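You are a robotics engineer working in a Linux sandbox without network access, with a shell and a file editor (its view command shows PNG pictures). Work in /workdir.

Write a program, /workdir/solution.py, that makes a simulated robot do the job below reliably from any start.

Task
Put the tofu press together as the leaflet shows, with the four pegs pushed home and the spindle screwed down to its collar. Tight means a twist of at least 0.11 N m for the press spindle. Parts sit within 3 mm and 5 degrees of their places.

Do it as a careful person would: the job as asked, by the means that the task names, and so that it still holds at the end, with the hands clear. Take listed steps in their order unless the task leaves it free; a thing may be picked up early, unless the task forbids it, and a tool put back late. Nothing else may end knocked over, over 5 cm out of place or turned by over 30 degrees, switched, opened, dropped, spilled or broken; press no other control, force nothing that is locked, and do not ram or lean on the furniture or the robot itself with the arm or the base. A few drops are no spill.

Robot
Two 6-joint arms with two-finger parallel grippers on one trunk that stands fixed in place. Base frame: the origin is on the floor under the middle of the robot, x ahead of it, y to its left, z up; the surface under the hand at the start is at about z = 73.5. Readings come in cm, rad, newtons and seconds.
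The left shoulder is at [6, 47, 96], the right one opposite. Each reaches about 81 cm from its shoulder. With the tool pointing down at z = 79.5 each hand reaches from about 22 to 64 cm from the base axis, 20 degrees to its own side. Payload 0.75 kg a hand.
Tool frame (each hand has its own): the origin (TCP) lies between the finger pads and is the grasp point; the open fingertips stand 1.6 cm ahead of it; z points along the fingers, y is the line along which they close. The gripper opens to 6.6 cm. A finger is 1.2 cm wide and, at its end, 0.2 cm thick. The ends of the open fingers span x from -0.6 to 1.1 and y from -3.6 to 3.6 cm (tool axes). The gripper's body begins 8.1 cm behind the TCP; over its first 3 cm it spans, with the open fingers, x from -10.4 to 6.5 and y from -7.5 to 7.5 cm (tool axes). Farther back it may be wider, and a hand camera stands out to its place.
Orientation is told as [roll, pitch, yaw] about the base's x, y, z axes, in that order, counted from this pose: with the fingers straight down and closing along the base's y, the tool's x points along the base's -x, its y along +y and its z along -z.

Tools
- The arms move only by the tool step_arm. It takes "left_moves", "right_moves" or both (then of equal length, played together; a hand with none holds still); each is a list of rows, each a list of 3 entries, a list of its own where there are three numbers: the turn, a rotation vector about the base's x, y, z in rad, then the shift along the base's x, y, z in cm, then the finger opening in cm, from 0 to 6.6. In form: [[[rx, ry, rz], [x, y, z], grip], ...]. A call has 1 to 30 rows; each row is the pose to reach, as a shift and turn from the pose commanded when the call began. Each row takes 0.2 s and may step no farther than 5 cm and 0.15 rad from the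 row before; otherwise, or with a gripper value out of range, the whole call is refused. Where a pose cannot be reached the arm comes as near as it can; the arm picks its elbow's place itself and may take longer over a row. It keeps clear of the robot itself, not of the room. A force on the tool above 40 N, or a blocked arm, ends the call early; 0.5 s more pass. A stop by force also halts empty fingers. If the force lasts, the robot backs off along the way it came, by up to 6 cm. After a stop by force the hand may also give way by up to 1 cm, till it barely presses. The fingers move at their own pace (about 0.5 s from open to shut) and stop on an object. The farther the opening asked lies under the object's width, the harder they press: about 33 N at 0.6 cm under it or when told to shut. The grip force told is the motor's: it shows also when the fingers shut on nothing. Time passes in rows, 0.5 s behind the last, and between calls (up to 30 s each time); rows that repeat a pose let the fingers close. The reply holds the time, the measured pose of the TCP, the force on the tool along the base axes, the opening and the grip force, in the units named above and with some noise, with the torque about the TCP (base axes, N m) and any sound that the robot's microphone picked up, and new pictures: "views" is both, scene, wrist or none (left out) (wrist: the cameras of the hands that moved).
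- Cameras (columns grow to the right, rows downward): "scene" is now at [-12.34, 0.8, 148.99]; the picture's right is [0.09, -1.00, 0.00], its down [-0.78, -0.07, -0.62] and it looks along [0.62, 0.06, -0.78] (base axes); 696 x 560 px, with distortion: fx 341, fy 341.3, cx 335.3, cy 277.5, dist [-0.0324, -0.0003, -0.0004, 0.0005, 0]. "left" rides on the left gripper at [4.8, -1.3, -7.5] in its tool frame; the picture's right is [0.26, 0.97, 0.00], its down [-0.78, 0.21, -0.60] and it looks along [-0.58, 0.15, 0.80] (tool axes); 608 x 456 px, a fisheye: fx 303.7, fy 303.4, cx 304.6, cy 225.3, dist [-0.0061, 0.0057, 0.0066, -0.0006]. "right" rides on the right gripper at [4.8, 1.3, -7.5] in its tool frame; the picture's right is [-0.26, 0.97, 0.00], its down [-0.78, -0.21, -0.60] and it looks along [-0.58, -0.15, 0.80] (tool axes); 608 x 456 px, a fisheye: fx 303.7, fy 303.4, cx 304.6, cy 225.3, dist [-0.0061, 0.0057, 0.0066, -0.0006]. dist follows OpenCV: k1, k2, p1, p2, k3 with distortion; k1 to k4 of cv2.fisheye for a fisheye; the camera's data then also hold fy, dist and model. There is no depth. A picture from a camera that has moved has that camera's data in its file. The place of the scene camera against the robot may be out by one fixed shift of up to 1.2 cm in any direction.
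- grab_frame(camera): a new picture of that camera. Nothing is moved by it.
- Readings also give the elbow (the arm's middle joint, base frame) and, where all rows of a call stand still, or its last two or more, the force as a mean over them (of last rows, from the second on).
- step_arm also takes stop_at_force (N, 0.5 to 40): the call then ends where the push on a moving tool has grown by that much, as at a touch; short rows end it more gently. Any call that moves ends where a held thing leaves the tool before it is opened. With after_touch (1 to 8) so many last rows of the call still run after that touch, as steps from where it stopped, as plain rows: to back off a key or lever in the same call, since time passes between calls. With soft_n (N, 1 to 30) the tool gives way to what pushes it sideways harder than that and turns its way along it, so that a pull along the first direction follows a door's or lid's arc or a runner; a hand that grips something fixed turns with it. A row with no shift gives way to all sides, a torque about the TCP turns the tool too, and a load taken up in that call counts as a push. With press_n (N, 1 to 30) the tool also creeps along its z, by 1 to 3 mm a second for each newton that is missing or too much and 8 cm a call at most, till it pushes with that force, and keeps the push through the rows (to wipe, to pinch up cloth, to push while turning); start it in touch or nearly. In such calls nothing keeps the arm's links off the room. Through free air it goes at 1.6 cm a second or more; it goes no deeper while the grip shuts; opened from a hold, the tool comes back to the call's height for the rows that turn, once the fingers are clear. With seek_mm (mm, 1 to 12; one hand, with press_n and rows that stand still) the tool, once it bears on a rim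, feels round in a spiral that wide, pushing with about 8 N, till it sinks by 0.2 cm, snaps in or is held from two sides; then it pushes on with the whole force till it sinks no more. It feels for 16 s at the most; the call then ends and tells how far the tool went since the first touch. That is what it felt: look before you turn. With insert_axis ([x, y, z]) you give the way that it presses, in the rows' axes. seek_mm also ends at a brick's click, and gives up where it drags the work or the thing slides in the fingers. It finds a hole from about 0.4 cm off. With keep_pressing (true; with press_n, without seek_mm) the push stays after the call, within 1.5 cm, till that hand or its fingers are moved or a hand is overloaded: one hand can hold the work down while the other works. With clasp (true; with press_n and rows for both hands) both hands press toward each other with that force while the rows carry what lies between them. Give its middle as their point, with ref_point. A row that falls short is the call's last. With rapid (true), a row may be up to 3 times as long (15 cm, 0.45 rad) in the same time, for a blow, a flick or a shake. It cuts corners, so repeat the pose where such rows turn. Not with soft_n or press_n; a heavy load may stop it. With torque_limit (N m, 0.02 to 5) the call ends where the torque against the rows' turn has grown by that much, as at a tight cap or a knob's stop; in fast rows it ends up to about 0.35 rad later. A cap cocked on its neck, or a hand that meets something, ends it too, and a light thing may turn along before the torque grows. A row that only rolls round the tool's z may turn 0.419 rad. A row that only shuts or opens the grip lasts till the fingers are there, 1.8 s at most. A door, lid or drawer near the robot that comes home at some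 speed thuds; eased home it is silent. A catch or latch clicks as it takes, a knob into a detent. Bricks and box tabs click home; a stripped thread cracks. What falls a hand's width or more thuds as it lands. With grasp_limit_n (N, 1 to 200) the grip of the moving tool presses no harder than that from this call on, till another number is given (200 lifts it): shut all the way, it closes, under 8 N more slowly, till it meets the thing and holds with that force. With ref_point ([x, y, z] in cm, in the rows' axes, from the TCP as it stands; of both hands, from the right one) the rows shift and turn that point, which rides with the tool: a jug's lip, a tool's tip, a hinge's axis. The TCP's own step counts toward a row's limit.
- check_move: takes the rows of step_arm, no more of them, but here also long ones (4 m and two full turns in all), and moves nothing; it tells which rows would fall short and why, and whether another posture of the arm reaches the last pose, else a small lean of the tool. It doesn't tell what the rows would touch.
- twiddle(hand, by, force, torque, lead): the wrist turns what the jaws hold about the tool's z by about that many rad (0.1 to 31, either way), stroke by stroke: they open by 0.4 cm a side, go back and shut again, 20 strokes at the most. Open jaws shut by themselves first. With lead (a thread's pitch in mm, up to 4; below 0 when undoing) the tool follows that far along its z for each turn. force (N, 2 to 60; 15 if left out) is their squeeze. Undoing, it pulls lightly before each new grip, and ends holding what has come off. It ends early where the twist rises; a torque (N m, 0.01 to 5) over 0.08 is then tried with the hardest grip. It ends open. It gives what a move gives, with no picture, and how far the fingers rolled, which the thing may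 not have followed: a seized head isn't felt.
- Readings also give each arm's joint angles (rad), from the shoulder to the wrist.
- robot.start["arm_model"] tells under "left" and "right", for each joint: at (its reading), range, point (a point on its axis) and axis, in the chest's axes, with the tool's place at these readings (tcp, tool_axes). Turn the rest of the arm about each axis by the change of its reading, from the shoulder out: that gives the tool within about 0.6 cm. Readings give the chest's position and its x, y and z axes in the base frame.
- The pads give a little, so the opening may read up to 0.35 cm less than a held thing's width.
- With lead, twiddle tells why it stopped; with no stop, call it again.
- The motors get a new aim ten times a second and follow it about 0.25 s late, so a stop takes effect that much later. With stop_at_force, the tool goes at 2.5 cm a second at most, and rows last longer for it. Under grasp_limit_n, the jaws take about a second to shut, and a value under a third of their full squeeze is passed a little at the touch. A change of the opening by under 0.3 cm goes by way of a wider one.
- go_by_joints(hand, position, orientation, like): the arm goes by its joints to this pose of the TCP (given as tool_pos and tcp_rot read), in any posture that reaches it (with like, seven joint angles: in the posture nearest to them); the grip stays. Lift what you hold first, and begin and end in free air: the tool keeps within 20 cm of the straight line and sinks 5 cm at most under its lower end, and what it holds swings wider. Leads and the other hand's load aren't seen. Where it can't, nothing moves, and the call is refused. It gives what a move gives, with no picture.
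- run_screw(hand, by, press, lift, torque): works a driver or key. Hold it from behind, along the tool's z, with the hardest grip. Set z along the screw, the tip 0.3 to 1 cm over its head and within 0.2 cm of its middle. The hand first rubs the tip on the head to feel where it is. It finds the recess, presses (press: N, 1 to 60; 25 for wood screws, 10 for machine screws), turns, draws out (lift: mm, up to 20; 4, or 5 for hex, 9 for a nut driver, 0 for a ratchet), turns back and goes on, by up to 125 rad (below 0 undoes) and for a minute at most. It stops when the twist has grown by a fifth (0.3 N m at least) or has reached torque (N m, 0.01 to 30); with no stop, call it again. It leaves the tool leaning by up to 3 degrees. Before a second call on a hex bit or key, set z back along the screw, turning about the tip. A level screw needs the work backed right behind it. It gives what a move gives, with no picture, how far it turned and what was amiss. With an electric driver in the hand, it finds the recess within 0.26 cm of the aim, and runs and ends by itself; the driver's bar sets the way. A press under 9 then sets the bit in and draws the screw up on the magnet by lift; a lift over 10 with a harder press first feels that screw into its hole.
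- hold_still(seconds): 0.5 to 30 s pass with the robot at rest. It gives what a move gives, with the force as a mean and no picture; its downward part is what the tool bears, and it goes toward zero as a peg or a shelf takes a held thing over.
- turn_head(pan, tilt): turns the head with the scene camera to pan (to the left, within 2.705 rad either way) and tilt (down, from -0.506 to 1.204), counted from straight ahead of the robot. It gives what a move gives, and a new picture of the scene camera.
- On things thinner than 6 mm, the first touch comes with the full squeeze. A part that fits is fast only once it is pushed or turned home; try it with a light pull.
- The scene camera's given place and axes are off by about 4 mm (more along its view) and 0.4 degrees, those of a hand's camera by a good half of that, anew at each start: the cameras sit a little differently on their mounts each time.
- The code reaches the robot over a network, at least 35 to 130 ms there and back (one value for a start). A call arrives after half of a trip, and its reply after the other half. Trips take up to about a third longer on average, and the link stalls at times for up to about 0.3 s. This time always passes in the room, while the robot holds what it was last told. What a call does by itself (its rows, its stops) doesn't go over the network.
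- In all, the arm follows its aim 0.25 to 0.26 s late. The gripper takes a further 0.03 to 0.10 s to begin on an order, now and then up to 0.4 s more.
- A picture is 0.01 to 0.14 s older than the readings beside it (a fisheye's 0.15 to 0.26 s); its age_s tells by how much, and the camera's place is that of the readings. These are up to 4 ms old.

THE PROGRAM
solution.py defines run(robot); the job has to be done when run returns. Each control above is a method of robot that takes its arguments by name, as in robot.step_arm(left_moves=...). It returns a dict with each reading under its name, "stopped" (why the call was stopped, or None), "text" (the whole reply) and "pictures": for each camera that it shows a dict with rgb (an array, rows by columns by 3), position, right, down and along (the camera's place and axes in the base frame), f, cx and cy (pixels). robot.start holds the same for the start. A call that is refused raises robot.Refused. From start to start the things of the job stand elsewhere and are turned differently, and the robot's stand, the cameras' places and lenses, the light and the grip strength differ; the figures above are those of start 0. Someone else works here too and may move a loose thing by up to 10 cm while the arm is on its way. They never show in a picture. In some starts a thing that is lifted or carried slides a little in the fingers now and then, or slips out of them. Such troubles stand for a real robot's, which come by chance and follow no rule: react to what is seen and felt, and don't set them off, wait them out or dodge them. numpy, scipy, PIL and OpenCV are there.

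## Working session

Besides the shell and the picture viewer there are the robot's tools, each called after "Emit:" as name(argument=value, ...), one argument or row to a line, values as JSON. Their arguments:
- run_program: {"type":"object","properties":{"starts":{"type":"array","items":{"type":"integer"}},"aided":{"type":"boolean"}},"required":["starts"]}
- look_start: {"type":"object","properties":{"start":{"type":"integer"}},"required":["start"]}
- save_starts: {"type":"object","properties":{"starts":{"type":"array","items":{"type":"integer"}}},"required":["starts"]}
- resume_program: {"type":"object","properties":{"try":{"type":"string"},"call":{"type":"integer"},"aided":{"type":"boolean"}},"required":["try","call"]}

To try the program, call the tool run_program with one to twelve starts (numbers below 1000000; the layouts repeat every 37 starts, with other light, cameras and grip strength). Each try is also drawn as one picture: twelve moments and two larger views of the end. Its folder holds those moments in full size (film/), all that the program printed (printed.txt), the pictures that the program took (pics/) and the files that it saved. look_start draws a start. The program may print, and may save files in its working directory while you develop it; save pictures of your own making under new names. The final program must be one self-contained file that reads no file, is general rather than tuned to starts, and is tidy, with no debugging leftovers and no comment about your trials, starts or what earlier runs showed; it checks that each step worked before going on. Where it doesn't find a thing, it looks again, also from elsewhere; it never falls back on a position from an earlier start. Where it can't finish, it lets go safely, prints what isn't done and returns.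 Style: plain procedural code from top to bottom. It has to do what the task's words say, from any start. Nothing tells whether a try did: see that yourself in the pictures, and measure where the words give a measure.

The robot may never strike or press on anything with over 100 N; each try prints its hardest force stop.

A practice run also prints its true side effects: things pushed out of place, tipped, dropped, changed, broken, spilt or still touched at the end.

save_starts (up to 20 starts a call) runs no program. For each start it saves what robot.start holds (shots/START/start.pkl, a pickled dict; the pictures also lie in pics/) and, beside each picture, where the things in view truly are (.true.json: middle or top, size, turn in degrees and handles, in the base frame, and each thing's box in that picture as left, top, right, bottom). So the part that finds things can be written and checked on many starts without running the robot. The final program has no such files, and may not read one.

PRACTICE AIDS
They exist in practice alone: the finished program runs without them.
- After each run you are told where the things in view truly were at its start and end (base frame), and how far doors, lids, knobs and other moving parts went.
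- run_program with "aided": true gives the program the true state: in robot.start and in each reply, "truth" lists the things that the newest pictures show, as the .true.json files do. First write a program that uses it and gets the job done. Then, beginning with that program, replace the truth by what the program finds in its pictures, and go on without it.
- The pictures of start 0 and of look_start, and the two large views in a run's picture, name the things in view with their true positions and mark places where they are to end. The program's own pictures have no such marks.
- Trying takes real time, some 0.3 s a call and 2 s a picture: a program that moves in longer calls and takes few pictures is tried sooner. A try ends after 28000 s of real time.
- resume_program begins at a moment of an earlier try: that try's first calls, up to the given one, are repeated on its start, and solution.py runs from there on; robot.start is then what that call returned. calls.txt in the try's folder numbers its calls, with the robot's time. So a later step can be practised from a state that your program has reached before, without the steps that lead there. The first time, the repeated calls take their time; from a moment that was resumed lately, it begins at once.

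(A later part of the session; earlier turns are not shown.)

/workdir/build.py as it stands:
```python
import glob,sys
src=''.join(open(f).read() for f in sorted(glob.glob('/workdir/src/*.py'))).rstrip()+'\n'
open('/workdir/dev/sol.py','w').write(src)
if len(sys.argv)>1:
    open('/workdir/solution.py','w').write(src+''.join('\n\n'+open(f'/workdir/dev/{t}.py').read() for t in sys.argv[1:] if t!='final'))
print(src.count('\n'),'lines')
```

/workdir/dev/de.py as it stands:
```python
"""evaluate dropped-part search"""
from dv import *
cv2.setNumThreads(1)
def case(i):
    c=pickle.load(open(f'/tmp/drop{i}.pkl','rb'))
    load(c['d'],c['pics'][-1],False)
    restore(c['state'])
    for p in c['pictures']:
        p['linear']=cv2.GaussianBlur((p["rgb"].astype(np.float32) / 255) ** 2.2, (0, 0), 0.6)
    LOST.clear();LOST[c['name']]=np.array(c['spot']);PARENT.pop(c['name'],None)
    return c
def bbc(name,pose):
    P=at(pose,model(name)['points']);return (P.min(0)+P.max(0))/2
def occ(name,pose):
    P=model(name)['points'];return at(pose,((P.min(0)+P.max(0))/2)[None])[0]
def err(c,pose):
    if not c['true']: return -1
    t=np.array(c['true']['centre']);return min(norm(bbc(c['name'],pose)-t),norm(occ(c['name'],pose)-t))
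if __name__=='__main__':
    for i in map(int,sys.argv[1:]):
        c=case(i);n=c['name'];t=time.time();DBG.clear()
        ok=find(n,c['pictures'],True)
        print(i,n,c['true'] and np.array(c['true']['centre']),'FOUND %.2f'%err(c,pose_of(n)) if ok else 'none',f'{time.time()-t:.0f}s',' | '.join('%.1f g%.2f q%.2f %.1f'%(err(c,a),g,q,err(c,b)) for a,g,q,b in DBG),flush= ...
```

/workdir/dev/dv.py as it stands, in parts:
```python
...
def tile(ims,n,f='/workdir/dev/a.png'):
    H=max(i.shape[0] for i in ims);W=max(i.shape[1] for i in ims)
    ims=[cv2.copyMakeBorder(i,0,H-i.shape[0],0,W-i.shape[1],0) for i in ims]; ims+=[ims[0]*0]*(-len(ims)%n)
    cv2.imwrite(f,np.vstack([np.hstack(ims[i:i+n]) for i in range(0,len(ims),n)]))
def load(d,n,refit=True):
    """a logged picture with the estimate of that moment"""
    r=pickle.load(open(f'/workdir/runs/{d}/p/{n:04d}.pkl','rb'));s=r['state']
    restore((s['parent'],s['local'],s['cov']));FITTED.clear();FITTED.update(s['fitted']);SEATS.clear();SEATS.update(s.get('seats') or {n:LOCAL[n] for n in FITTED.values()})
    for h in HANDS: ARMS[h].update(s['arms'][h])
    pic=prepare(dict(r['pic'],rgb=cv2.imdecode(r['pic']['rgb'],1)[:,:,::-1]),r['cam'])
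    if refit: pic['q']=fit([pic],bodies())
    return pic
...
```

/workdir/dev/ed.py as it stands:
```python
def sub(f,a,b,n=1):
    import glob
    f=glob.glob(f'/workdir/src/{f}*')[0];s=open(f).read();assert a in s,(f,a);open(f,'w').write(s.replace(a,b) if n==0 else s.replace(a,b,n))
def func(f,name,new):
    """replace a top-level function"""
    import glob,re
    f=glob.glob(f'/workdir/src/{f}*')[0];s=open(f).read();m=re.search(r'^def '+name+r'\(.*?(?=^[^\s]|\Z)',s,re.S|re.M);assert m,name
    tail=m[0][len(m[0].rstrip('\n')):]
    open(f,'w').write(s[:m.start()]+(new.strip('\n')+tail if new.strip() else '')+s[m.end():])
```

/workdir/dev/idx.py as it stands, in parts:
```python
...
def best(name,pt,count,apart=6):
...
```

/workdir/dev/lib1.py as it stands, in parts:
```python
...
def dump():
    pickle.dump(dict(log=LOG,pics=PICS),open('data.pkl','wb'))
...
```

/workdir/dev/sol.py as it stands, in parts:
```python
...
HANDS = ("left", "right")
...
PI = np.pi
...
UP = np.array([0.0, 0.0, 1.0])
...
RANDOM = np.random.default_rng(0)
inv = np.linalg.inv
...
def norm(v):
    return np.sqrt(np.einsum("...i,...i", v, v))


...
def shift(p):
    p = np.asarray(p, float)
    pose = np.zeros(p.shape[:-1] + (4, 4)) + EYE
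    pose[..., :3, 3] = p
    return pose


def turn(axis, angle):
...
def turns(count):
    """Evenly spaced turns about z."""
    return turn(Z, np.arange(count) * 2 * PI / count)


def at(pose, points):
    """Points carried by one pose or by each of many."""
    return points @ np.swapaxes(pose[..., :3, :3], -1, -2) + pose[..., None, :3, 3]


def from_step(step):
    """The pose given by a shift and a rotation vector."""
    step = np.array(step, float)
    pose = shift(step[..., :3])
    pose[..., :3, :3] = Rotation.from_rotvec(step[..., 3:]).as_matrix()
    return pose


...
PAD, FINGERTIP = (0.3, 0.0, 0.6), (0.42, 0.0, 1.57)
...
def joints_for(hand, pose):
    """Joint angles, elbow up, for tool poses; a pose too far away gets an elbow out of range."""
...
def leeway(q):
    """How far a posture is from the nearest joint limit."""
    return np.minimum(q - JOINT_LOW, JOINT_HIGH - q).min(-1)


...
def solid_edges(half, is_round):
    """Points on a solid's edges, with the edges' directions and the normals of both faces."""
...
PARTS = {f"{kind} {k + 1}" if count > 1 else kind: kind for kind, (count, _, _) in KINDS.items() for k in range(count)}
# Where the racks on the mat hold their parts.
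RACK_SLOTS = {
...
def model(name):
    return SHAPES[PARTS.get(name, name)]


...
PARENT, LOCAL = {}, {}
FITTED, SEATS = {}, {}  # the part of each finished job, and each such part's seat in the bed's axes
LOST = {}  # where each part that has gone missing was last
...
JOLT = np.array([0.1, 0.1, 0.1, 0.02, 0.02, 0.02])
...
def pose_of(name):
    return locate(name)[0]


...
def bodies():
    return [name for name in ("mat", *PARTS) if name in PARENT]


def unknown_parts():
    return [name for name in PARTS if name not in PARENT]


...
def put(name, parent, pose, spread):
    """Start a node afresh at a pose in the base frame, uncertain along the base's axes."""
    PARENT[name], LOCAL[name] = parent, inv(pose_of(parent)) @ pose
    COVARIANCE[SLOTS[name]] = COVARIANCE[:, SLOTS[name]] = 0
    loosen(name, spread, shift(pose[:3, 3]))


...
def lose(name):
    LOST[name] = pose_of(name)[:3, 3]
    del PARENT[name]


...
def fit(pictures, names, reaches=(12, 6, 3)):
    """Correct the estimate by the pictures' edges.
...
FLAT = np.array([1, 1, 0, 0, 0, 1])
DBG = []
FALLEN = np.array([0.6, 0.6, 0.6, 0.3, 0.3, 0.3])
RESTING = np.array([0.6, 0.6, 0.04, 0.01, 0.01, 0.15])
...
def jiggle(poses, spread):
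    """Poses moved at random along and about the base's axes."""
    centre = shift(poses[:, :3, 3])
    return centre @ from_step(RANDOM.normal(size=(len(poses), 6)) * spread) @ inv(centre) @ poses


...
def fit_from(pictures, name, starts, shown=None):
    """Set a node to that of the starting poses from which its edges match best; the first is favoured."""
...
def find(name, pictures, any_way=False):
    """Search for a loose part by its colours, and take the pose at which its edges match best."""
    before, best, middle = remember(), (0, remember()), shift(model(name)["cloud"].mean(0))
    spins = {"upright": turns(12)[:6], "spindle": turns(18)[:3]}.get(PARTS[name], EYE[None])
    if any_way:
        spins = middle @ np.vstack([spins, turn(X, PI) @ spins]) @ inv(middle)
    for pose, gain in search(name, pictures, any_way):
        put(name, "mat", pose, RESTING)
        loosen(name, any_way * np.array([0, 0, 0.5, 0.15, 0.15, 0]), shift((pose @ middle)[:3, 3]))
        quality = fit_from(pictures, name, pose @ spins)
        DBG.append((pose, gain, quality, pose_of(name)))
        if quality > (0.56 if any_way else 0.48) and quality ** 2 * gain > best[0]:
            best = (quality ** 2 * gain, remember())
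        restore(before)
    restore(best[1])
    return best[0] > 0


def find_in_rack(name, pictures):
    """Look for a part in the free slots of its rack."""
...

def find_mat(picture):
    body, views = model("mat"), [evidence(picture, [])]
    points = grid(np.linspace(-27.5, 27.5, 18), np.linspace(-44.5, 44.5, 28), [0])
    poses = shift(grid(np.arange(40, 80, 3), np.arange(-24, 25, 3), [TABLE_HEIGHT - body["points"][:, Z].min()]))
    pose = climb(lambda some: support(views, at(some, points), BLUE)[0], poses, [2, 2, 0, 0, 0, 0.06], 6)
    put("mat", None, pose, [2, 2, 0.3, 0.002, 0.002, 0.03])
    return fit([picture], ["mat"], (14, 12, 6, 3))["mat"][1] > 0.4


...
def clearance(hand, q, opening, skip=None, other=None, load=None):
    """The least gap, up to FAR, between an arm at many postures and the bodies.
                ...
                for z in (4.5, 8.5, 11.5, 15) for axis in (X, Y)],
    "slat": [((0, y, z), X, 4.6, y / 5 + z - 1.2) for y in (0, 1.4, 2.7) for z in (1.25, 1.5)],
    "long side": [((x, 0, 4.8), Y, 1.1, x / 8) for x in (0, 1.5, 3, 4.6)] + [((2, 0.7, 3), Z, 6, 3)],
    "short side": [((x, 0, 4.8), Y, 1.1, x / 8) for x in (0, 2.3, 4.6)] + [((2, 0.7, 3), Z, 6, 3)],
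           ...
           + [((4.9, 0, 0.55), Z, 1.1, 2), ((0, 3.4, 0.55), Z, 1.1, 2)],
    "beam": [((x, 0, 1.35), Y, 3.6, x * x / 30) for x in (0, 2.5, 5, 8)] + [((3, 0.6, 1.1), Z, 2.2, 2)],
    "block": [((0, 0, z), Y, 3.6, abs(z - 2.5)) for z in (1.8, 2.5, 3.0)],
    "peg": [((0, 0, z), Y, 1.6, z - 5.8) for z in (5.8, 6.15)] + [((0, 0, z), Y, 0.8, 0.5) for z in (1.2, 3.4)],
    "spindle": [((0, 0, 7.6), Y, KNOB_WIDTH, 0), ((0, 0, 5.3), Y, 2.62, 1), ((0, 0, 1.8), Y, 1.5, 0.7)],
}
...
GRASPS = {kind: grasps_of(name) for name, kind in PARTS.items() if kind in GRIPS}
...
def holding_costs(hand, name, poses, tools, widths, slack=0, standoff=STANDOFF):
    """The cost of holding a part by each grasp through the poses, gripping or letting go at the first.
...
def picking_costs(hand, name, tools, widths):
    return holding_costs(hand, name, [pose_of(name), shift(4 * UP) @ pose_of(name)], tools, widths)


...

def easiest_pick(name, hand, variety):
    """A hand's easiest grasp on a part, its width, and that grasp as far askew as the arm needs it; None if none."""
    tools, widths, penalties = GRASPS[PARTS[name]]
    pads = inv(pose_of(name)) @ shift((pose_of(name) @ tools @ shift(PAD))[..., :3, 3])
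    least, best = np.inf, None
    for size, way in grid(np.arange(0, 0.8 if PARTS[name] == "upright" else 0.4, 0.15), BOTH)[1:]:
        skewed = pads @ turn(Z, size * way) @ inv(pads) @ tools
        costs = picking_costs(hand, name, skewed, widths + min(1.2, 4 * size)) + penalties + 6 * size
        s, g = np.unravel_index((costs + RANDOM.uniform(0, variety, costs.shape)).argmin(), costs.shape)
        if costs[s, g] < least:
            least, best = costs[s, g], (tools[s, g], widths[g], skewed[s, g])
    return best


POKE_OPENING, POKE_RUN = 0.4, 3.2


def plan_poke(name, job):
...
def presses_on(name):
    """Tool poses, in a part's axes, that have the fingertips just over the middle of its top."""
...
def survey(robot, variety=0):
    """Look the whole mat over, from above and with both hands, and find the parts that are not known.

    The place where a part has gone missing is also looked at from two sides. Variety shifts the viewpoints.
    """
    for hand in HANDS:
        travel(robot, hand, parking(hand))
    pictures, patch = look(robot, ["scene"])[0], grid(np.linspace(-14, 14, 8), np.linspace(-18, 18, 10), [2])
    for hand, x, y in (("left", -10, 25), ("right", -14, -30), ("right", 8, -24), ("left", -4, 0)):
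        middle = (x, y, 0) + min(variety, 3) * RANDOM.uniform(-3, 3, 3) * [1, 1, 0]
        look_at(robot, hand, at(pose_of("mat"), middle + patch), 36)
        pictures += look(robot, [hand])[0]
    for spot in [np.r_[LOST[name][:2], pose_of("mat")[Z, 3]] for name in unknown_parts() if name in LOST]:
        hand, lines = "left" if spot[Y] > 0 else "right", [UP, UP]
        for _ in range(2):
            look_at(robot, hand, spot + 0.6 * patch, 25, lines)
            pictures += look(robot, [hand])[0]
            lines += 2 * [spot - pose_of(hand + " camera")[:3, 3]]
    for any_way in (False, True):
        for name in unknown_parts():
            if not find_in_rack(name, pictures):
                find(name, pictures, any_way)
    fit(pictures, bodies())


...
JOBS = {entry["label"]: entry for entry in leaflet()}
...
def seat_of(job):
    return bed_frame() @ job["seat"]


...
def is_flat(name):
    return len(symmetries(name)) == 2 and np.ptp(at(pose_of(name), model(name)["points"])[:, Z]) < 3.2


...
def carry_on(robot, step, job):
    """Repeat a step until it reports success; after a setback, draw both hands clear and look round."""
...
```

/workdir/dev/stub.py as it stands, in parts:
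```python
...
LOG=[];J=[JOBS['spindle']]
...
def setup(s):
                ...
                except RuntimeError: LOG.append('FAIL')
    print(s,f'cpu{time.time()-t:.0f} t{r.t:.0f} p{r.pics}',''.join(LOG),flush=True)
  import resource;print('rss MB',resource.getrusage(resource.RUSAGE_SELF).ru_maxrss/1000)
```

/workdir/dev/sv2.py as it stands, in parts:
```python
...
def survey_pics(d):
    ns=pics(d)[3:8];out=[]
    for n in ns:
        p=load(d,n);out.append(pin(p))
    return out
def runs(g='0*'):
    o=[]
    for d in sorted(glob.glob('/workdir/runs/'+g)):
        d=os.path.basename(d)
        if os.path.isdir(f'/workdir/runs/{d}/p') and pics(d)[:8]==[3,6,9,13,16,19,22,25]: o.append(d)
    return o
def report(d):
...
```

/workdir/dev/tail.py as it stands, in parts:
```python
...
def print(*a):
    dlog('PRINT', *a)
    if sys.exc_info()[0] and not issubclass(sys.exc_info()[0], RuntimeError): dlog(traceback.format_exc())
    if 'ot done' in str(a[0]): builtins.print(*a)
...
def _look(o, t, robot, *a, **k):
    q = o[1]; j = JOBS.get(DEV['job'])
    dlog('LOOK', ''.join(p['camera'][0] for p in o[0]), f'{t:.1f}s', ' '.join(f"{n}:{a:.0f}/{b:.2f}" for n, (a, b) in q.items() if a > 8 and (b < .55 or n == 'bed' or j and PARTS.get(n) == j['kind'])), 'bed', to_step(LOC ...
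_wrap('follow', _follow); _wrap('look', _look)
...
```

```bash
cd /workdir/dev; cat > e_tmp.py <<'E'
from ed import *
sub('45','''        quality = fit_from(pictures, name, pose @ spins)
''','''        quality = fit_from(pictures, name, pose @ spins)
        for _ in range(2 * any_way):
            if quality < 0.65 and not best[0]:
                shaken_up = jiggle(np.tile(pose_of(name) @ middle, (8, 1, 1)), FALLEN / 2) @ inv(middle)
                quality = fit_from(pictures, name, [pose_of(name), *shaken_up])
''')
E
python e_tmp.py; cd ..; python build.py; cd dev; (python de.py 4 6 18 24 36 38 40 14 > o1.txt 2>&1 &) ; python de.py 7 19 21 37 39 41 4 6 > o2.txt 2>&1; sleep 8; sort -n o1.txt o2.txt | cut -c1-230
```

```text
2370 lines
4 short side 1 [49.2 27.3 77.2] FOUND 0.17 3s 0.2 g3.60 q0.69 0.2 | 0.6 g3.58 q0.18 0.9 | 1.2 g3.51 q0.15 1.2 | 0.6 g3.46 q0.14 0.4 | 1.1 g3.45 q0.09 0.9 | 1.1 g3.44 q0.14 0.9 | 1.1 g3.44 q0.16 0.5 | 0.7 g3.41 q0.11 0.7
4 short side 1 [49.2 27.3 77.2] FOUND 0.17 4s 0.2 g3.63 q0.70 0.2 | 0.8 g3.56 q0.14 0.6 | 0.6 g3.50 q0.21 1.1 | 0.6 g3.46 q0.14 0.2 | 1.1 g3.44 q0.09 0.9 | 0.6 g3.44 q0.16 0.4 | 1.1 g3.44 q0.11 0.8 | 1.0 g3.42 q0.11 0.8
6 beam [49.  21.3 76.4] FOUND 0.19 5s 0.8 g4.02 q0.44 0.8 | 0.7 g3.99 q0.44 0.8 | 0.6 g3.96 q0.80 0.2 | 1.0 g3.92 q0.44 0.7 | 0.8 g3.85 q0.31 0.6 | 1.5 g3.76 q0.40 1.2 | 1.0 g3.70 q0.36 0.4 | 3.0 g3.60 q0.33 3.2
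6 beam [49.  21.3 76.4] FOUND 0.20 3s 0.8 g4.01 q0.80 0.2 | 0.6 g4.01 q0.80 0.2 | 0.7 g3.98 q0.43 0.7 | 0.7 g3.93 q0.43 0.7 | 0.9 g3.84 q0.30 0.7 | 2.0 g3.66 q0.39 1.8 | 1.4 g3.64 q0.28 1.1 | 1.8 g3.64 q0.27 1.7
7 peg 3 [36.3 -5.7 75.4] none 7s 37.9 g3.28 q0.32 37.6 | 37.8 g3.27 q0.33 37.6 | 37.8 g3.23 q0.36 37.9 | 38.0 g3.22 q0.34 37.7 | 37.7 g3.20 q0.31 37.5 | 35.0 g3.15 q0.20 34.7 | 36.2 g3.03 q0.33 36.5 | 27.4 g2.79 q0.39 27.7
14 upright 2 [ 17.6 -32.5   1.1] none 2s 
18 beam [45.9 22.7 75.8] FOUND 0.47 6s 1.2 g2.58 q0.55 1.0 | 1.0 g2.57 q0.56 1.0 | 1.7 g2.46 q0.36 1.2 | 1.3 g2.45 q0.57 1.0 | 4.7 g2.32 q0.33 4.3 | 2.5 g2.31 q0.43 2.3 | 0.2 g1.93 q0.83 0.5 | 6.5 g1.87 q0.36 6.7
19 peg 3 [17.2 -5.9  5.2] none 2s 94.5 g0.44 q0.48 94.2
21 upright 1 [-29.5 -48.9   1.1] none 6s 107.5 g0.36 q0.48 107.3 | 111.0 g0.35 q0.53 109.8 | 108.6 g0.35 q0.54 107.0 | 107.9 g0.34 q0.46 108.0
24 long side 1 [48.5 49.1 74.8] none 8s 64.6 g1.49 q0.44 64.0 | 64.6 g1.45 q0.39 64.1 | 61.4 g1.05 q0.31 60.5 | 5.2 g1.04 q0.39 4.5 | 5.2 g1.01 q0.42 4.7 | 61.4 g1.01 q0.33 61.2 | 62.6 g1.00 q0.32 62.0 | 61.1 g0.99 q0.32 62.1
36 long side 1 [54.1 47.7 75.5] FOUND 1.44 6s 61.7 g1.93 q0.27 60.9 | 61.0 g1.90 q0.26 60.9 | 60.8 g1.79 q0.27 60.6 | 2.6 g1.15 q0.57 1.4 | 60.3 g1.04 q0.23 60.3 | 58.7 g0.94 q0.22 58.2 | 59.5 g0.94 q0.20 58.9 | 56.4 g0.90 q0.20 5
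37 upright 2 [ 24.7 -31.9   1.1] none 11s 82.6 g1.33 q0.33 82.7 | 84.3 g1.29 q0.41 83.7 | 82.7 g1.29 q0.33 82.5 | 83.7 g1.27 q0.36 83.9 | 83.3 g1.18 q0.32 82.3 | 83.5 g1.13 q0.44 84.2 | 82.7 g1.05 q0.37 83.7 | 82.7 g1.02 q0.34 84.
38 lid [47.5  2.7 80.4] none 9s 22.8 g1.91 q0.33 23.0 | 16.7 g1.90 q0.47 17.1 | 17.2 g1.88 q0.42 15.5 | 23.3 g1.76 q0.30 23.7 | 23.2 g1.56 q0.36 24.5 | 23.4 g1.55 q0.40 24.1 | 20.9 g1.36 q0.36 22.2 | 14.9 g1.26 q0.45 15.1
39 short side 1 [49.4 27.3 77.2] FOUND 4.76 7s 40.5 g3.12 q0.36 40.8 | 40.7 g3.11 q0.28 41.2 | 40.8 g3.08 q0.38 40.7 | 0.5 g1.80 q0.39 0.9 | 5.0 g1.78 q0.62 4.7 | 4.9 g1.77 q0.64 4.8 | 4.5 g1.74 q0.62 4.7 | 4.1 g1.70 q0.34 4.5
40 block [ 50.  -18.8  76.6] none 10s 4.8 g4.14 q0.35 4.3 | 4.8 g4.13 q0.35 4.3 | 5.8 g4.11 q0.32 5.4 | 6.5 g4.09 q0.36 7.7 | 6.4 g4.07 q0.25 5.9 | 6.4 g4.06 q0.23 6.5 | 6.1 g4.05 q0.20 6.3 | 6.2 g4.05 q0.26 5.5
41 beam [46.1 22.9 75.8] FOUND 1.25 3s 1.2 g2.52 q0.65 1.3 | 1.8 g2.34 q0.58 1.1 | 2.5 g2.27 q0.55 2.2 | 1.5 g2.20 q0.44 1.2 | 4.6 g2.15 q0.43 3.6 | 5.0 g2.08 q0.38 4.3 | 4.1 g1.95 q0.45 3.6 | 3.5 g1.72 q0.46 3.4
```

```bash
cd /workdir/dev; cat sv2.py; for d in ../runs/01[23]*; do echo $d $(grep -c 'REGAIN.*False' $d/log.txt) $(grep -c 'REGAIN.*True' $d/log.txt) $(grep 'REGAIN.*False' $d/log.txt | awk '{print $4,$5}' | sort | uniq -c | tr -s ' \n' ' '); done
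```

```text
"""offline search on saved survey pictures"""
from dv import *
import glob
def survey_pics(d):
    ns=pics(d)[3:8];out=[]
    for n in ns:
        p=load(d,n);out.append(pin(p))
    return out
def runs(g='0*'):
    o=[]
    for d in sorted(glob.glob('/workdir/runs/'+g)):
        d=os.path.basename(d)
        if os.path.isdir(f'/workdir/runs/{d}/p') and pics(d)[:8]==[3,6,9,13,16,19,22,25]: o.append(d)
    return o
def report(d):
    s=int(d.split('start')[-1]);tr=truth(s);off=tr['mat']@inv(pose_of('mat'));out=[]
    for n,T in tr.items():
        if n in('mat','bed','beam'):continue
        c=at(T,model(n)['cloud']).mean(0)
        e=min([(norm(at(off@pose_of(m),model(m)['cloud']).mean(0)-c),m) for m in PARTS if m in PARENT and PARTS[m]==PARTS[n]]+[(99,None)])
        a=0
        if e[1] and PARTS[n] not in('peg','block'): a=np.degrees(norm(to_step(inv(nearest_twin(e[1],inv(off)@T))@pose_of(e[1]))[3:]))
        if e[0]>.5 or a>4: out.append(f'{n}:{e[0]:.1f}/{a:.0f}')
    sp=off@pose_of('spindle') if 'spindle' in PARENT else None
    return sp,f"{d} L{s%37} missing {[n for n in PARTS if n not in PARENT]} {out} spindle {None if sp is None else (sp[:3,3].round(1),float(sp[2,2].round(2)))}"
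if __name__=='__main__': print(runs())
../runs/012_start0 0 0
../runs/012_start1 1 0 1 bed False
../runs/012_start11 0 0
../runs/012_start13 1 0 1 peg 3
../runs/012_start14 0 0
../runs/012_start15 0 0
../runs/012_start17 0 0
../runs/012_start2 0 0
../runs/012_start20 0 0
../runs/012_start22 0 0
../runs/012_start9 1 0 1 lid False
../runs/013_start103 2 86 1 peg 2 1 slat 1
../runs/013_start37 576 137 6 bed False 292 long side 177 slat 1 100 slat 2 1 upright 1
../runs/013_start38 2 30 2 peg 3
../runs/013_start59 557 89 47 beam False 74 bed False 18 block False 43 lid False 98 long side 6 peg 1 29 peg 2 1 peg 3 38 peg 4 100 short side 39 spindle False 32 upright 1 32 upright 2
../runs/013_start73 7 103 4 long side 2 short side 1 upright 1
../runs/013_start78 0 101
```

```bash
cd /workdir/dev; cat > e_tmp.py <<'E'
from ed import *
sub('45','''        DBG.append((pose, gain, quality, pose_of(name)))
''','')
sub('45','DBG = []\n','')
sub('65','''    for any_way in (False, True):
        for name in unknown_parts():
            if not find_in_rack(name, pictures):
                find(name, pictures, any_way)
    fit(pictures, bodies())
''','''    find_missing(pictures)
''')
sub('45','''def find_mat(picture):''','''def find_missing(pictures):
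    """Search for the parts that are not known and for loose ones that no longer match, first as they are laid out."""
    for name, (seen, share) in fit(pictures, bodies()).items():
        if name != "bed" and PARENT[name] == "mat" and seen > 30 and share < 0.42:
            lose(name)
    for any_way in (False, True):
        for name in unknown_parts():
            if any_way or name not in LOST and not find_in_rack(name, pictures):
                find(name, pictures, any_way)
    fit(pictures, bodies())


def find_mat(picture):''')
E
python e_tmp.py; cd ..; python build.py; cd dev; cat > sv5.py <<'E'
from sv2 import *
cv2.setNumThreads(1)
for d in runs(sys.argv[1]):
    P=survey_pics(d);t=time.time();LOST.clear()
    find_missing(P);q=fit(P,bodies())
    sp,txt=report(d);print(txt,f'{time.time()-t:.0f}s',list(LOST),' '.join(f'{n}:{a:.0f}/{b:.2f}' for n,(a,b) in q.items() if b<.62),flush=True)
E
(python sv5.py '01[03]*' > o1.txt 2>&1 &) ; python sv5.py '01[12]*' > o2.txt 2>&1; cat o1.txt o2.txt
```

```text
2376 lines
013_start103 L29 missing [] [] spindle (array([ 65. , -37.5,  74.7]), 1.0) 6s [] 
013_start37 L0 missing [] [] spindle (array([ 58.6, -33. ,  74.7]), 1.0) 7s [] 
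013_start38 L1 missing [] [] spindle (array([ 62.8, -24.1,  74.8]), 1.0) 7s [] 
013_start59 L22 missing [] [] spindle (array([ 67.5, -35. ,  74.7]), 1.0) 6s [] peg 2:70/0.62
013_start73 L36 missing [] [] spindle (array([ 68.6, -25.3,  74.7]), 1.0) 6s [] 
013_start78 L4 missing [] [] spindle (array([ 71.5, -11.4,  74.8]), 1.0) 6s [] 
011_start42 L5 missing [] [] spindle (array([ 64.6, -26.1,  74.8]), 1.0) 6s [] 
011_start49 L12 missing [] [] spindle (array([ 45.8, -17.8,  74.8]), 1.0) 7s [] 
011_start53 L16 missing [] [] spindle (array([ 38.6, -37.1,  74.7]), 1.0) 6s [] 
011_start55 L18 missing [] [] spindle (array([66.5, -4.6, 74.8]), 1.0) 6s [] 
011_start56 L19 missing [] [] spindle (array([ 70.3, -27.1,  74.7]), 1.0) 6s [] 
011_start58 L21 missing [] [] spindle (array([ 53. , -37. ,  74.8]), 1.0) 6s [] 
011_start60 L23 missing [] [] spindle (array([ 51.6, -35.4,  74.7]), 1.0) 6s [] 
011_start63 L26 missing [] [] spindle (array([ 71.1, -12.3,  74.8]), 1.0) 6s [] 
011_start66 L29 missing [] [] spindle (array([ 65. , -37.5,  74.7]), 1.0) 6s [] 
012_start0 L0 missing [] [] spindle (array([ 58.5, -33.1,  74.7]), 1.0) 6s [] 
012_start1 L1 missing [] [] spindle (array([ 62.8, -24.1,  74.8]), 1.0) 6s [] 
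012_start11 L11 missing [] [] spindle (array([ 65.4, -37.9,  74.7]), 1.0) 6s [] 
012_start13 L13 missing [] [] spindle (array([ 60. , -40.5,  74.7]), 1.0) 6s [] block:52/0.59 peg 3:104/0.62
012_start14 L14 missing [] [] spindle (array([ 59.6, -28.6,  74.7]), 1.0) 6s [] 
012_start15 L15 missing [] [] spindle (array([ 62.5, -39.6,  74.8]), 1.0) 7s [] 
012_start17 L17 missing [] [] spindle (array([ 66.2, -37.7,  74.7]), 1.0) 7s [] 
012_start2 L2 missing [] [] spindle (array([ 61. , -12.9,  74.8]), 1.0) 7s [] 
012_start20 L20 missing [] [] spindle (array([ 64.4, -13.2,  74.8]), 1.0) 6s [] 
012_start22 L22 missing [] [] spindle (array([ 67.5, -34.9,  74.7]), 1.0) 7s [] 
012_start9 L9 missing [] [] spindle (array([ 52.9, -34.5,  74.8]), 1.0) 7s [] 
```

```bash
cd /workdir/dev; cat > de2.py <<'E'
from de import *
out={}
for i in map(int,sys.argv[2:]):
    c=case(i);n=c['name']
    if find(n,c['pictures'],True) and err(c,pose_of(n))<2: out[i]=(int(c['d'].split('start')[-1]),n,LOCAL[n])
pickle.dump(out,open(f'/tmp/fp{sys.argv[1]}.pkl','wb'))
E
(python de2.py a $(seq 0 2 43) > o1.txt 2>&1 &) ; python de2.py b $(seq 1 2 43) > o2.txt 2>&1; sleep 15; cat o1.txt o2.txt
cat > st2.py <<'E'
"""recovery planning from dropped poses"""
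from stub import *
FP={**pickle.load(open('/tmp/fpa.pkl','rb')),**pickle.load(open('/tmp/fpb.pkl','rb'))}
pickle.dump(FP,open('/workdir/dev/fallen.pkl','wb'))
def prep(s,n,L):
    r=setup(s);LOG.clear();kind=PARTS[n]
    # the dropped part is the first of its kind
    same=[m for m in PARTS if PARTS[m]==kind];n=min(same,key=lambda m:norm((LOCAL[m]-L)[:3,3]))
    for j in JOBS.values():
        m=next((m for m in PARTS if PARTS[m]==j['kind'] and m not in SEATS and m!=n),None)
        if m is None: break
        put(m,'bed',seat_of(j),JOLT);FITTED[j['label']]=m;SEATS[m]=LOCAL[m]
    LOCAL[n]=L;J[0]=j
    return r,j,n
if __name__=='__main__':
  for i in map(int,sys.argv[1:]):
    if i not in FP: continue
    s,n,L=FP[i];r,j,n=prep(s,n,L);t=time.time();msgs=[];sol.print=lambda m:msgs.append(m.split(': ')[1])
    P=pose_of(n)
    ok=carry_on(r,fit_part,j)
    print(i,n,P[:3,3].round(1),'up',P[2,:3].round(2),'OK' if ok else 'FAIL',f'cpu{time.time()-t:.0f} t{r.t:.0f}',''.join(LOG),msgs,flush=True)
E
(python st2.py $(seq 0 2 43) > o1.txt 2>&1 &) ; python st2.py $(seq 1 2 43) > o2.txt 2>&1; sleep 20; sort -n o1.txt o2.txt | cut -c1-330
```

```text
                      ~~~~^^^^^^^^^^^^^^^^^^^^^
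                      ~~~~^^^^^^^^^^^^^^^^^^^^^
    FP={**pickle.load(open('/tmp/fpa.pkl','rb')),**pickle.load(open('/tmp/fpb.pkl','rb'))}
    FP={**pickle.load(open('/tmp/fpa.pkl','rb')),**pickle.load(open('/tmp/fpb.pkl','rb'))}
  File "/workdir/dev/st2.py", line 3, in <module>
  File "/workdir/dev/st2.py", line 3, in <module>
FileNotFoundError: [Errno 2] No such file or directory: '/tmp/fpa.pkl'
FileNotFoundError: [Errno 2] No such file or directory: '/tmp/fpa.pkl'
Traceback (most recent call last):
Traceback (most recent call last):
```

```bash
cd /workdir/dev; ls /tmp/fp*; python st2.py $(seq 0 2 43) > o1.txt 2>&1 & cd /workdir/dev; python st2.py $(seq 1 2 43) > o2.txt 2>&1; wait; sort -n o1.txt o2.txt | cut -c1-330
```

```text
/tmp/fpa.pkl
/tmp/fpb.pkl
0 upright 1 [ 59.5 -12.5  76.5] up [ 0.71 -0.71  0.  ] OK cpu1 t43 R44>90 []
1 peg 4 [ 38.8 -31.   76.9] up [ 0.93 -0.37  0.  ] OK cpu3 t39 R20>24 []
2 long side 1 [45.9 43.7 74.9] up [0. 0. 1.] OK cpu2 t38 L10>9 []
3 lid [33.6  2.5 74.7] up [0.   0.01 1.  ] OK cpu1 t43 L9>9 []
4 short side 2 [49.2 25.3 75.1] up [0.   0.69 0.72] OK cpu1 t57 L56>39 []
5 block [ 62.1 -12.8  74.7] up [-0.01 -0.    1.  ] OK cpu2 t39 R39>39 []
6 beam [48.9 21.8 75.4] up [-0.    0.38  0.92] FAIL cpu4 t11  ['the beam is out of reach', 'the beam is out of reach', 'the beam is out of reach', 'the beam is out of reach', 'the beam is out of reach', 'the beam is out of reach', 'the beam is out of reach', 'the beam is out of reach']
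9 slat 2 [ 50.5 -23.3  76.3] up [ 0. -0. -1.] FAIL cpu181 t33 R0[down spindle [ 34. -14.]] ['the slat is out of reach', 'the slat is out of reach', 'the slat is out of reach', 'the slat is out of reach', 'the slat is out of reach', 'the slat is out of reach', 'the slat is out of reach', 'the slat is out of reach']
10 upright 2 [ 70.2 -10.8  75.7] up [-0.01  1.    0.  ] FAIL cpu84 t54 R30[down spindle [ 54. -31.]]R0[down spindle [ 54. -39.]] ['the upright is out of reach', 'the upright is out of reach', 'the upright is out of reach', 'the upright is out of reach', 'the upright is out of reach', 'the upright is out of reach', 'the upright i
11 peg 4 [ 36.8 -31.4  77.1] up [-0.9   0.37 -0.25] OK cpu5 t61 R8L45>80 []
12 slat 1 [ 49.8 -18.7  76.3] up [-0.  0. -1.] FAIL cpu140 t33 R30[down spindle [ 68. -29.]] ['the slat is out of reach', 'the slat is out of reach', 'the slat is out of reach', 'the slat is out of reach', 'the slat is out of reach', 'the slat is out of reach', 'the slat is out of reach', 'the slat is out of reach']
13 long side 1 [45.9 43.7 75. ] up [0. 0. 1.] OK cpu2 t37 L10>10 []
15 lid [32.2  0.3 74.7] up [0. 0. 1.] OK cpu1 t44 L19>19 []
16 short side 1 [46.1 34.7 75. ] up [0.01 0.   1.  ] OK cpu1 t46 L39>40 []
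17 block [ 37.3 -37.9  74.7] up [0. 0. 1.] OK cpu3 t41 R29>29 []
18 beam [45.9 22.8 74.7] up [0.   0.01 1.  ] OK cpu1 t40 L19>19 []
20 spindle [64.8 -7.9 75.4] up [0.75 0.63 0.21] FAIL cpu8 t11  ['the spindle is out of reach', 'the spindle is out of reach', 'the spindle is out of reach', 'the spindle is out of reach', 'the spindle is out of reach', 'the spindle is out of reach', 'the spindle is out of reach', 'the spindle is out of reach']
22 peg 1 [ 35.8 -18.   77.3] up [ 0.74  0.61 -0.29] OK cpu5 t65 R6L75>35 []
23 slat 2 [ 40.2 -15.2  75.7] up [-0.    0.26  0.97] OK cpu1 t37 R14>29 []
25 upright 2 [ 44.5 -23.6  76.1] up [-1.   -0.04 -0.  ] OK cpu1 t49 R2>89 []
26 lid [35.9  1.2 75.7] up [-0.   -0.24  0.97] OK cpu2 t44 L24>19 []
27 short side 1 [46.  34.7 75. ] up [-0.  0.  1.] OK cpu1 t46 L40>40 []
28 block [ 54.3 -19.4  76.5] up [-0.95  0.31 -0.  ] OK cpu4 t57 R10L69>20 []
29 beam [60.9  7.1 74.7] up [ 0.   -0.01  1.  ] OK cpu4 t68 L40[down beam [32. 12.]]L30>29 []
31 spindle [ 65.2 -34.9  75.4] up [ 0.97 -0.09  0.22] OK cpu1 t46 R15>89 []
32 slat 1 [ 65.5 -13.1  76.3] up [ 0. -0. -1.] FAIL cpu120 t33 L39[down beam [60. 34.]] ['the slat is out of reach', 'the slat is out of reach', 'the slat is out of reach', 'the slat is out of reach', 'the slat is out of reach', 'the slat is out of reach', 'the slat is out of reach', 'the slat is out of reach']
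33 upright 2 [68.3 -3.7 76.5] up [-0.66 -0.75 -0.  ] FAIL cpu11 t55 R39[down slat 2 [ 68. -25.]]R49[down slat 2 [ 69. -39.]] ['the upright is out of reach', 'the upright is out of reach', 'the upright is out of reach', 'the upright is out of reach', 'the upright is out of reach', 'the upright is out of reach', 'the upright is ou
34 peg 4 [ 38.9 -30.3  76.9] up [ 0.67 -0.74  0.  ] OK cpu3 t39 R3>15 []
35 slat 1 [ 52.8 -13.3  76.5] up [-0.78  0.    0.63] FAIL cpu8 t11  ['the slat is out of reach', 'the slat is out of reach', 'the slat is out of reach', 'the slat is out of reach', 'the slat is out of reach', 'the slat is out of reach', 'the slat is out of reach', 'the slat is out of reach']
39 short side 2 [49.4 25.2 75.2] up [ 0.   -0.75  0.66] OK cpu4 t72 L55R38>39 []
41 beam [46.  24.5 75. ] up [-0.    0.99  0.13] FAIL cpu3 t11  ['the beam is out of reach', 'the beam is out of reach', 'the beam is out of reach', 'the beam is out of reach', 'the beam is out of reach', 'the beam is out of reach', 'the beam is out of reach', 'the beam is out of reach']
42 peg 1 [ 36.6 -16.3  77.2] up [ 0.87 -0.42 -0.26] OK cpu6 t74 R48L102>80 []
43 spindle [ 42.6 -24.9  75.4] up [-0.97 -0.08  0.22] OK cpu2 t40 R13>89 []
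```

```bash
cd /workdir/dev; cat > st3.py <<'E'
from st2 import *
def top(f='a.png'):
    im=np.full((700,1100,3),255,np.uint8)
    for n in bodies():
        b=model(n)
        for fr,hf,rd in zip(b['frames'],b['half'],b['round']):
            for p in at(pose_of(n)@fr,solid_edges(hf,rd)[0]): cv2.circle(im,(int(550-10*p[1]),int(900-10*p[0])),1,(0,0,0) if n!='mat' else (255,0,0),-1)
    return im
ims=[]
for i in map(int,sys.argv[1:]):
    s,n,L=FP[i];r,j,n=prep(s,n,L);ims.append(top())
    tools,widths,_=GRASPS[PARTS[n]]
    for h in HANDS:
        T=(pose_of(n)@tools).reshape(-1,4,4);q=joints_for(h,T);ok=(leeway(q)>0.04)&(T[:,2,2]<.4)
        g=clearance(h,q[ok],np.tile(widths,len(tools))[ok]+.6,n) if ok.any() else [-9]
        P=pose_of(n)@presses_on(n);qq=joints_for(h,P);o2=leeway(qq)>.04
        print(i,n,h,'reach',ok.sum(),'best gap',np.sort(g)[-3:],'press',o2.sum(),np.isfinite(holding_costs(h,n,[pose_of(n)],presses_on(n),0)).sum(),is_flat(n))
tile(ims,2)
E
python st3.py 6 10 20 33 35 41
```

```text
6 beam left reach 139 best gap [-1.043 -0.992 -0.983] press 441 121 False
6 beam right reach 0 best gap [-9] press 0 0 False
10 upright 2 left reach 0 best gap [-9] press 0 0 True
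10 upright 2 right reach 0 best gap [-9] press 51 27 True
20 spindle left reach 0 best gap [-9] press 0 0 False
20 spindle right reach 12 best gap [-1.635 -0.547 -0.547] press 21 13 False
33 upright 2 left reach 0 best gap [-9] press 0 0 False
33 upright 2 right reach 96 best gap [-1.115 -0.895 -0.895] press 77 58 False
35 slat 1 left reach 0 best gap [-9] press 0 0 False
35 slat 1 right reach 183 best gap [-0.151 -0.131 -0.081] press 321 118 False
41 beam left reach 92 best gap [-0.283 -0.205 -0.205] press 459 259 False
41 beam right reach 0 best gap [-9] press 0 0 False
```

View /workdir/dev/a.png

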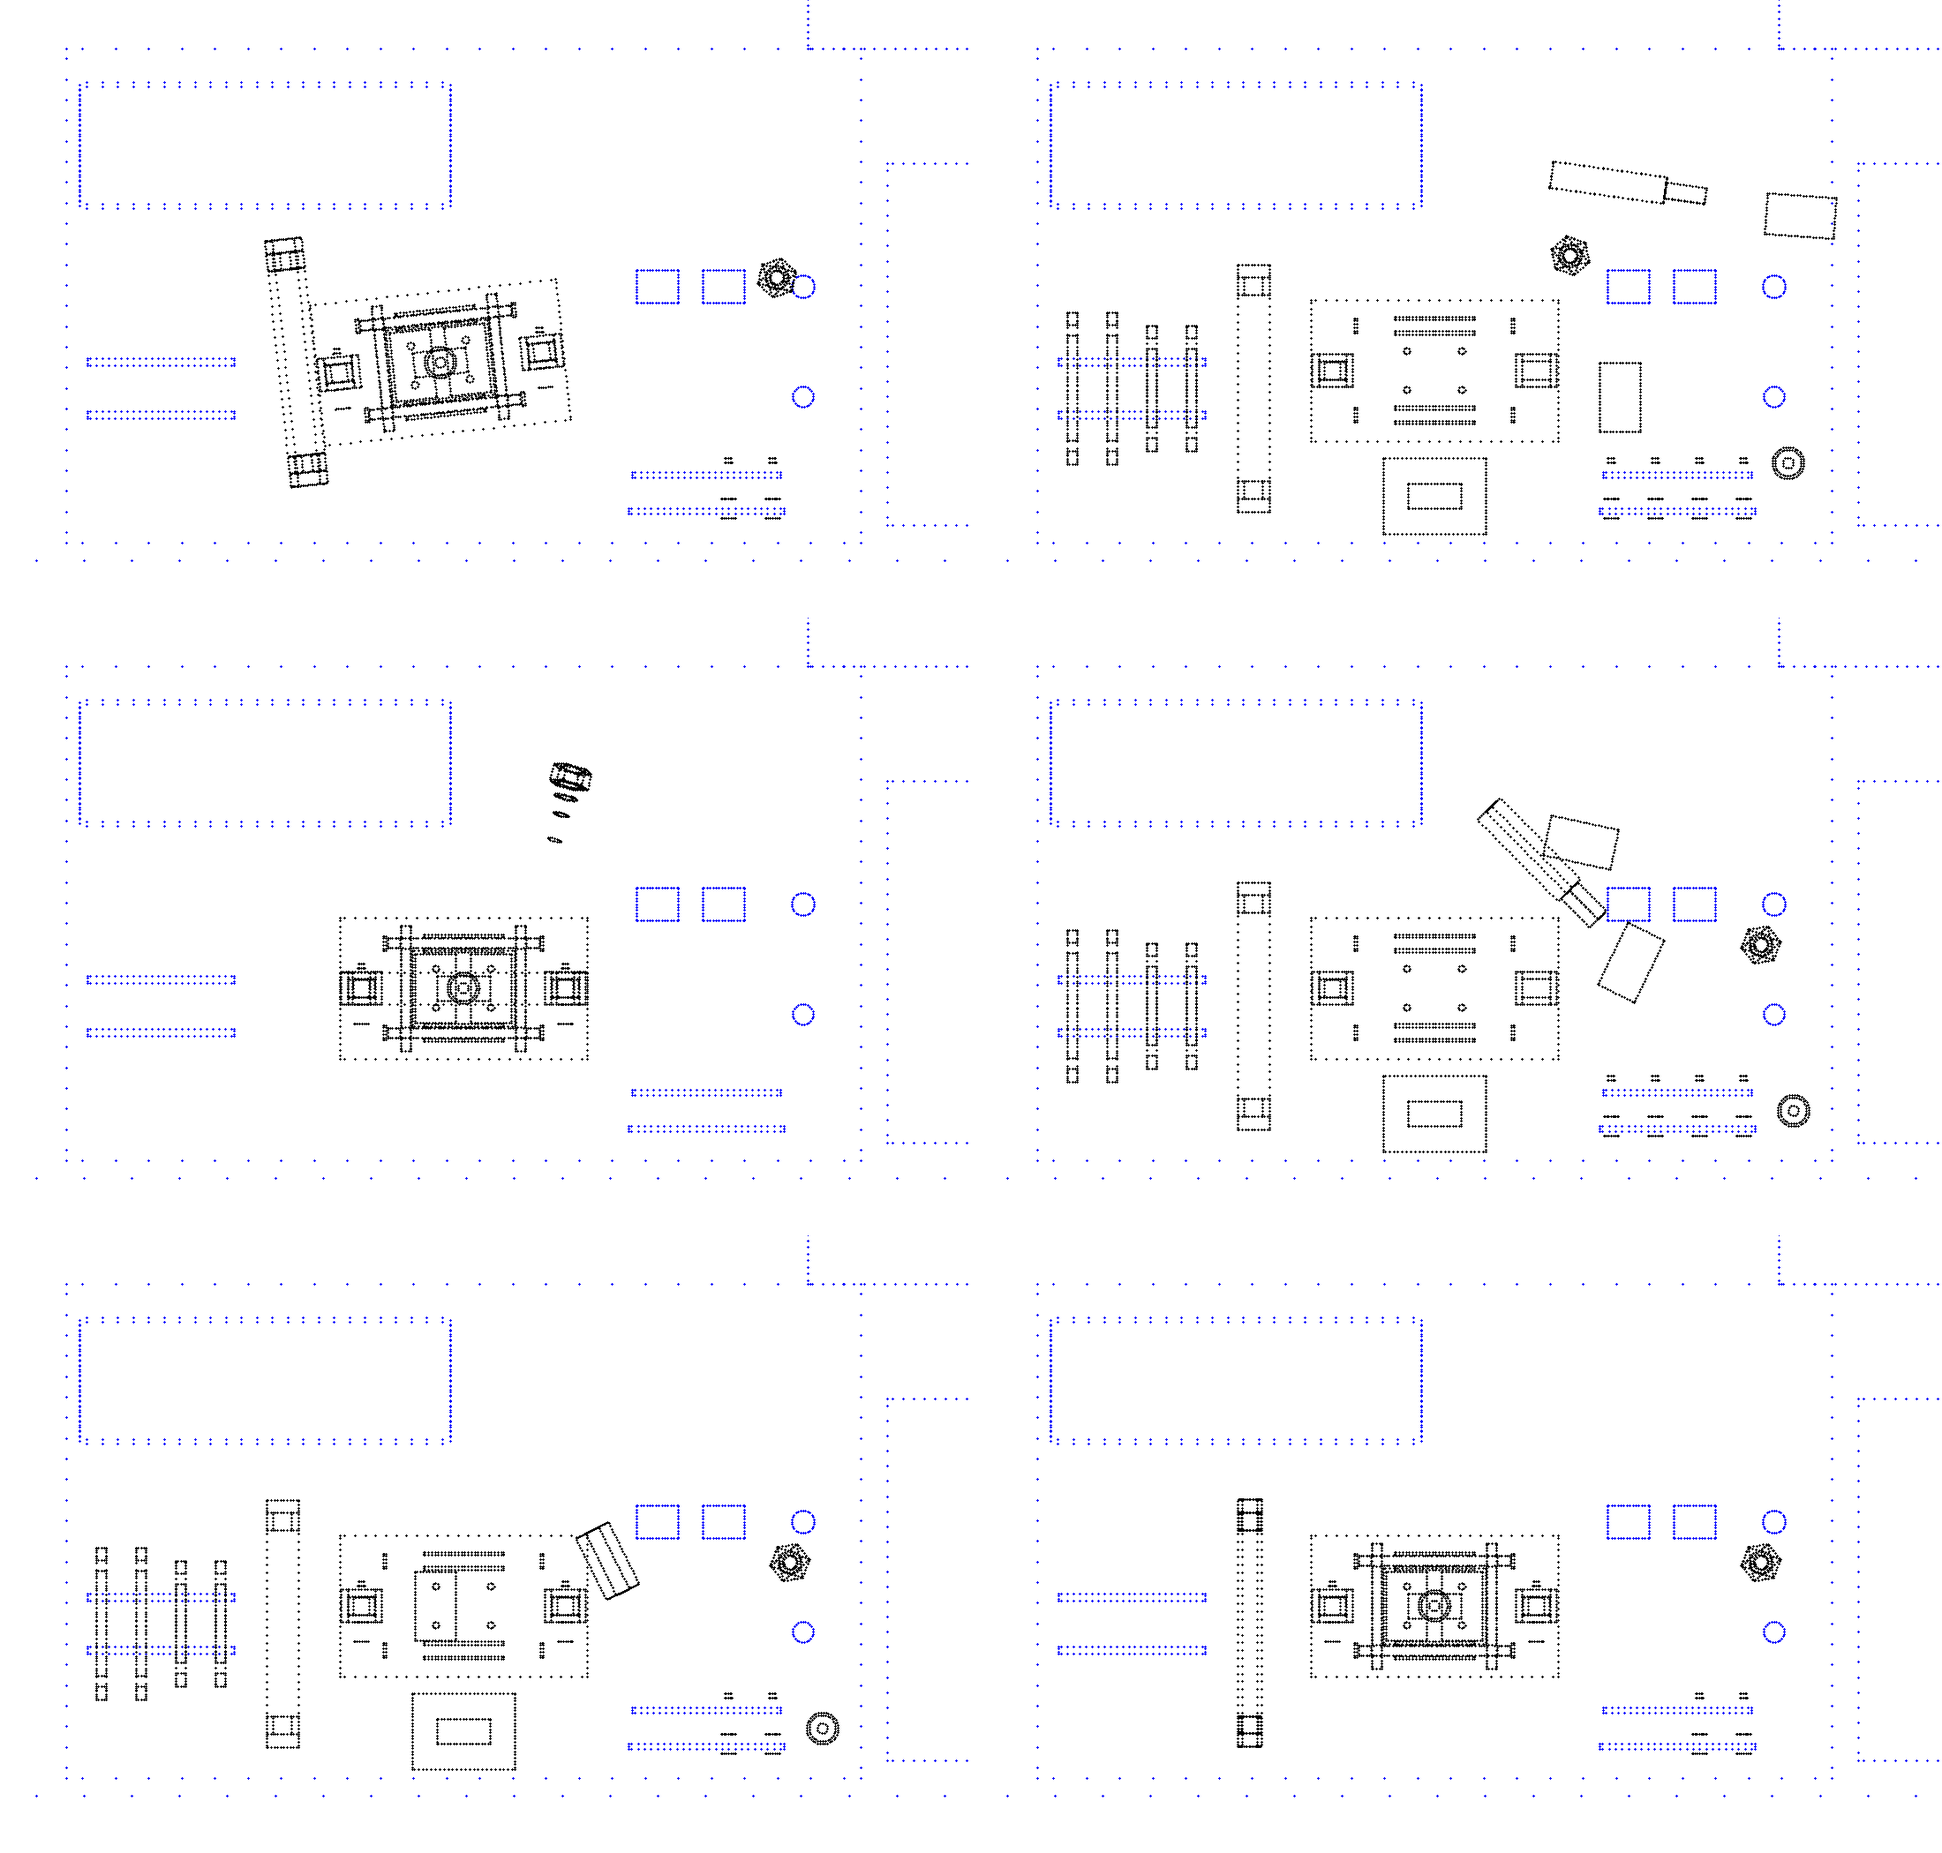

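```bash
cd /workdir/dev; cat > e_tmp.py <<'E'
from ed import *
sub('50','''    "slat": [((0, y, z), X, 4.6, y / 5 + z - 1.2) for y in (0, 1.4, 2.7) for z in (1.25, 1.5)],''',
'''    "slat": [((0, y, z), X, 4.6, y / 5 + z - 1.2) for y in (0, 1.4, 2.7) for z in (1.25, 1.5)]
            + [((1.4, y, 0.8), Z, 1.6, 2) for y in (-2.7, 0, 2.7)],''')
sub('50','''for x in (0, 2.5, 5, 8)] + [((3, 0.6, 1.1), Z, 2.2, 2)],''','''for x in (0, 2.5, 5, 8)]
            + [((x, 0.8, 1.1), Z, 2.2, 2 + x * x / 30) for x in (-8, -3, 3, 8)],''')
sub('50','''    "peg": [((0, 0, z), Y, 1.6, z - 5.8) for z in (5.8, 6.15)] + [((0, 0, z), Y, 0.8, 0.5) for z in (1.2, 3.4)],''',
'''    "peg": [((0, 0, z), Y, 1.6, z - 5.8) for z in (5.8, 6.15)] + [((0, 0, z), Y, 0.8, 0.5) for z in (1.2, 3.4)]
           + [((0.4, 0, 5.7), Y, 1.6, 3)],''')
func('50','easiest_pick','''
def easiest_pick(name, hand, variety):
    """A hand's easiest grasp on a part, its width, and that grasp as far askew as the arm needs it; None if none."""
    tools, widths, penalties = GRASPS[PARTS[name]]
    pads = inv(pose_of(name)) @ shift((pose_of(name) @ tools @ shift(PAD))[..., :3, 3])
    least, best = np.inf, None
    for axis in (UP, -UP, *turns(8)[:, :3, X]):
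        for size in np.arange(0, 0.8 if PARTS[name] == "upright" else 0.5 - 0.1 * abs(axis[Z]), 0.15):
            extra, lift = 6 * size + 3 * (axis[Z] == 0), 0.6 * size * (axis[Z] == 0)
            if extra < least:
                skewed = pads @ from_step(np.r_[lift * UP, size * axis]) @ inv(pads) @ tools
                costs = picking_costs(hand, name, skewed, widths + min(1.2, 4 * size)) + penalties + extra
                s, g = np.unravel_index((costs + RANDOM.uniform(0, variety, costs.shape)).argmin(), costs.shape)
                if costs[s, g] < least:
                    least, best = costs[s, g], (tools[s, g], widths[g], skewed[s, g])
    return best
''')
sub('45','''        if quality > (0.56 if any_way''','''        if PARTS[name] in REVERSIBLE and LOCAL[name][Z, Z] < 0:
            put(name, "mat", pose_of(name) @ shift(2 * model(name)["frames"][0, :3, 3]) @ turn(X, PI), JOLT)
        if quality > (0.56 if any_way''')
sub('20','''# Where the racks on''','''REVERSIBLE = ("slat", "beam")  # these look the same upside down
# Where the racks on''')
E
python e_tmp.py; cd ..; python build.py; cd dev; python st2.py 6 9 10 12 20 > o1.txt 2>&1 & cd /workdir/dev; python st2.py 32 33 35 41 > o2.txt 2>&1; wait; sort -n o1.txt o2.txt | cut -c1-330
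```

```text
2385 lines
Still running in the background as job /tmp/bash_jobs.1000/4755a4f5db74 (pid 8703).
```

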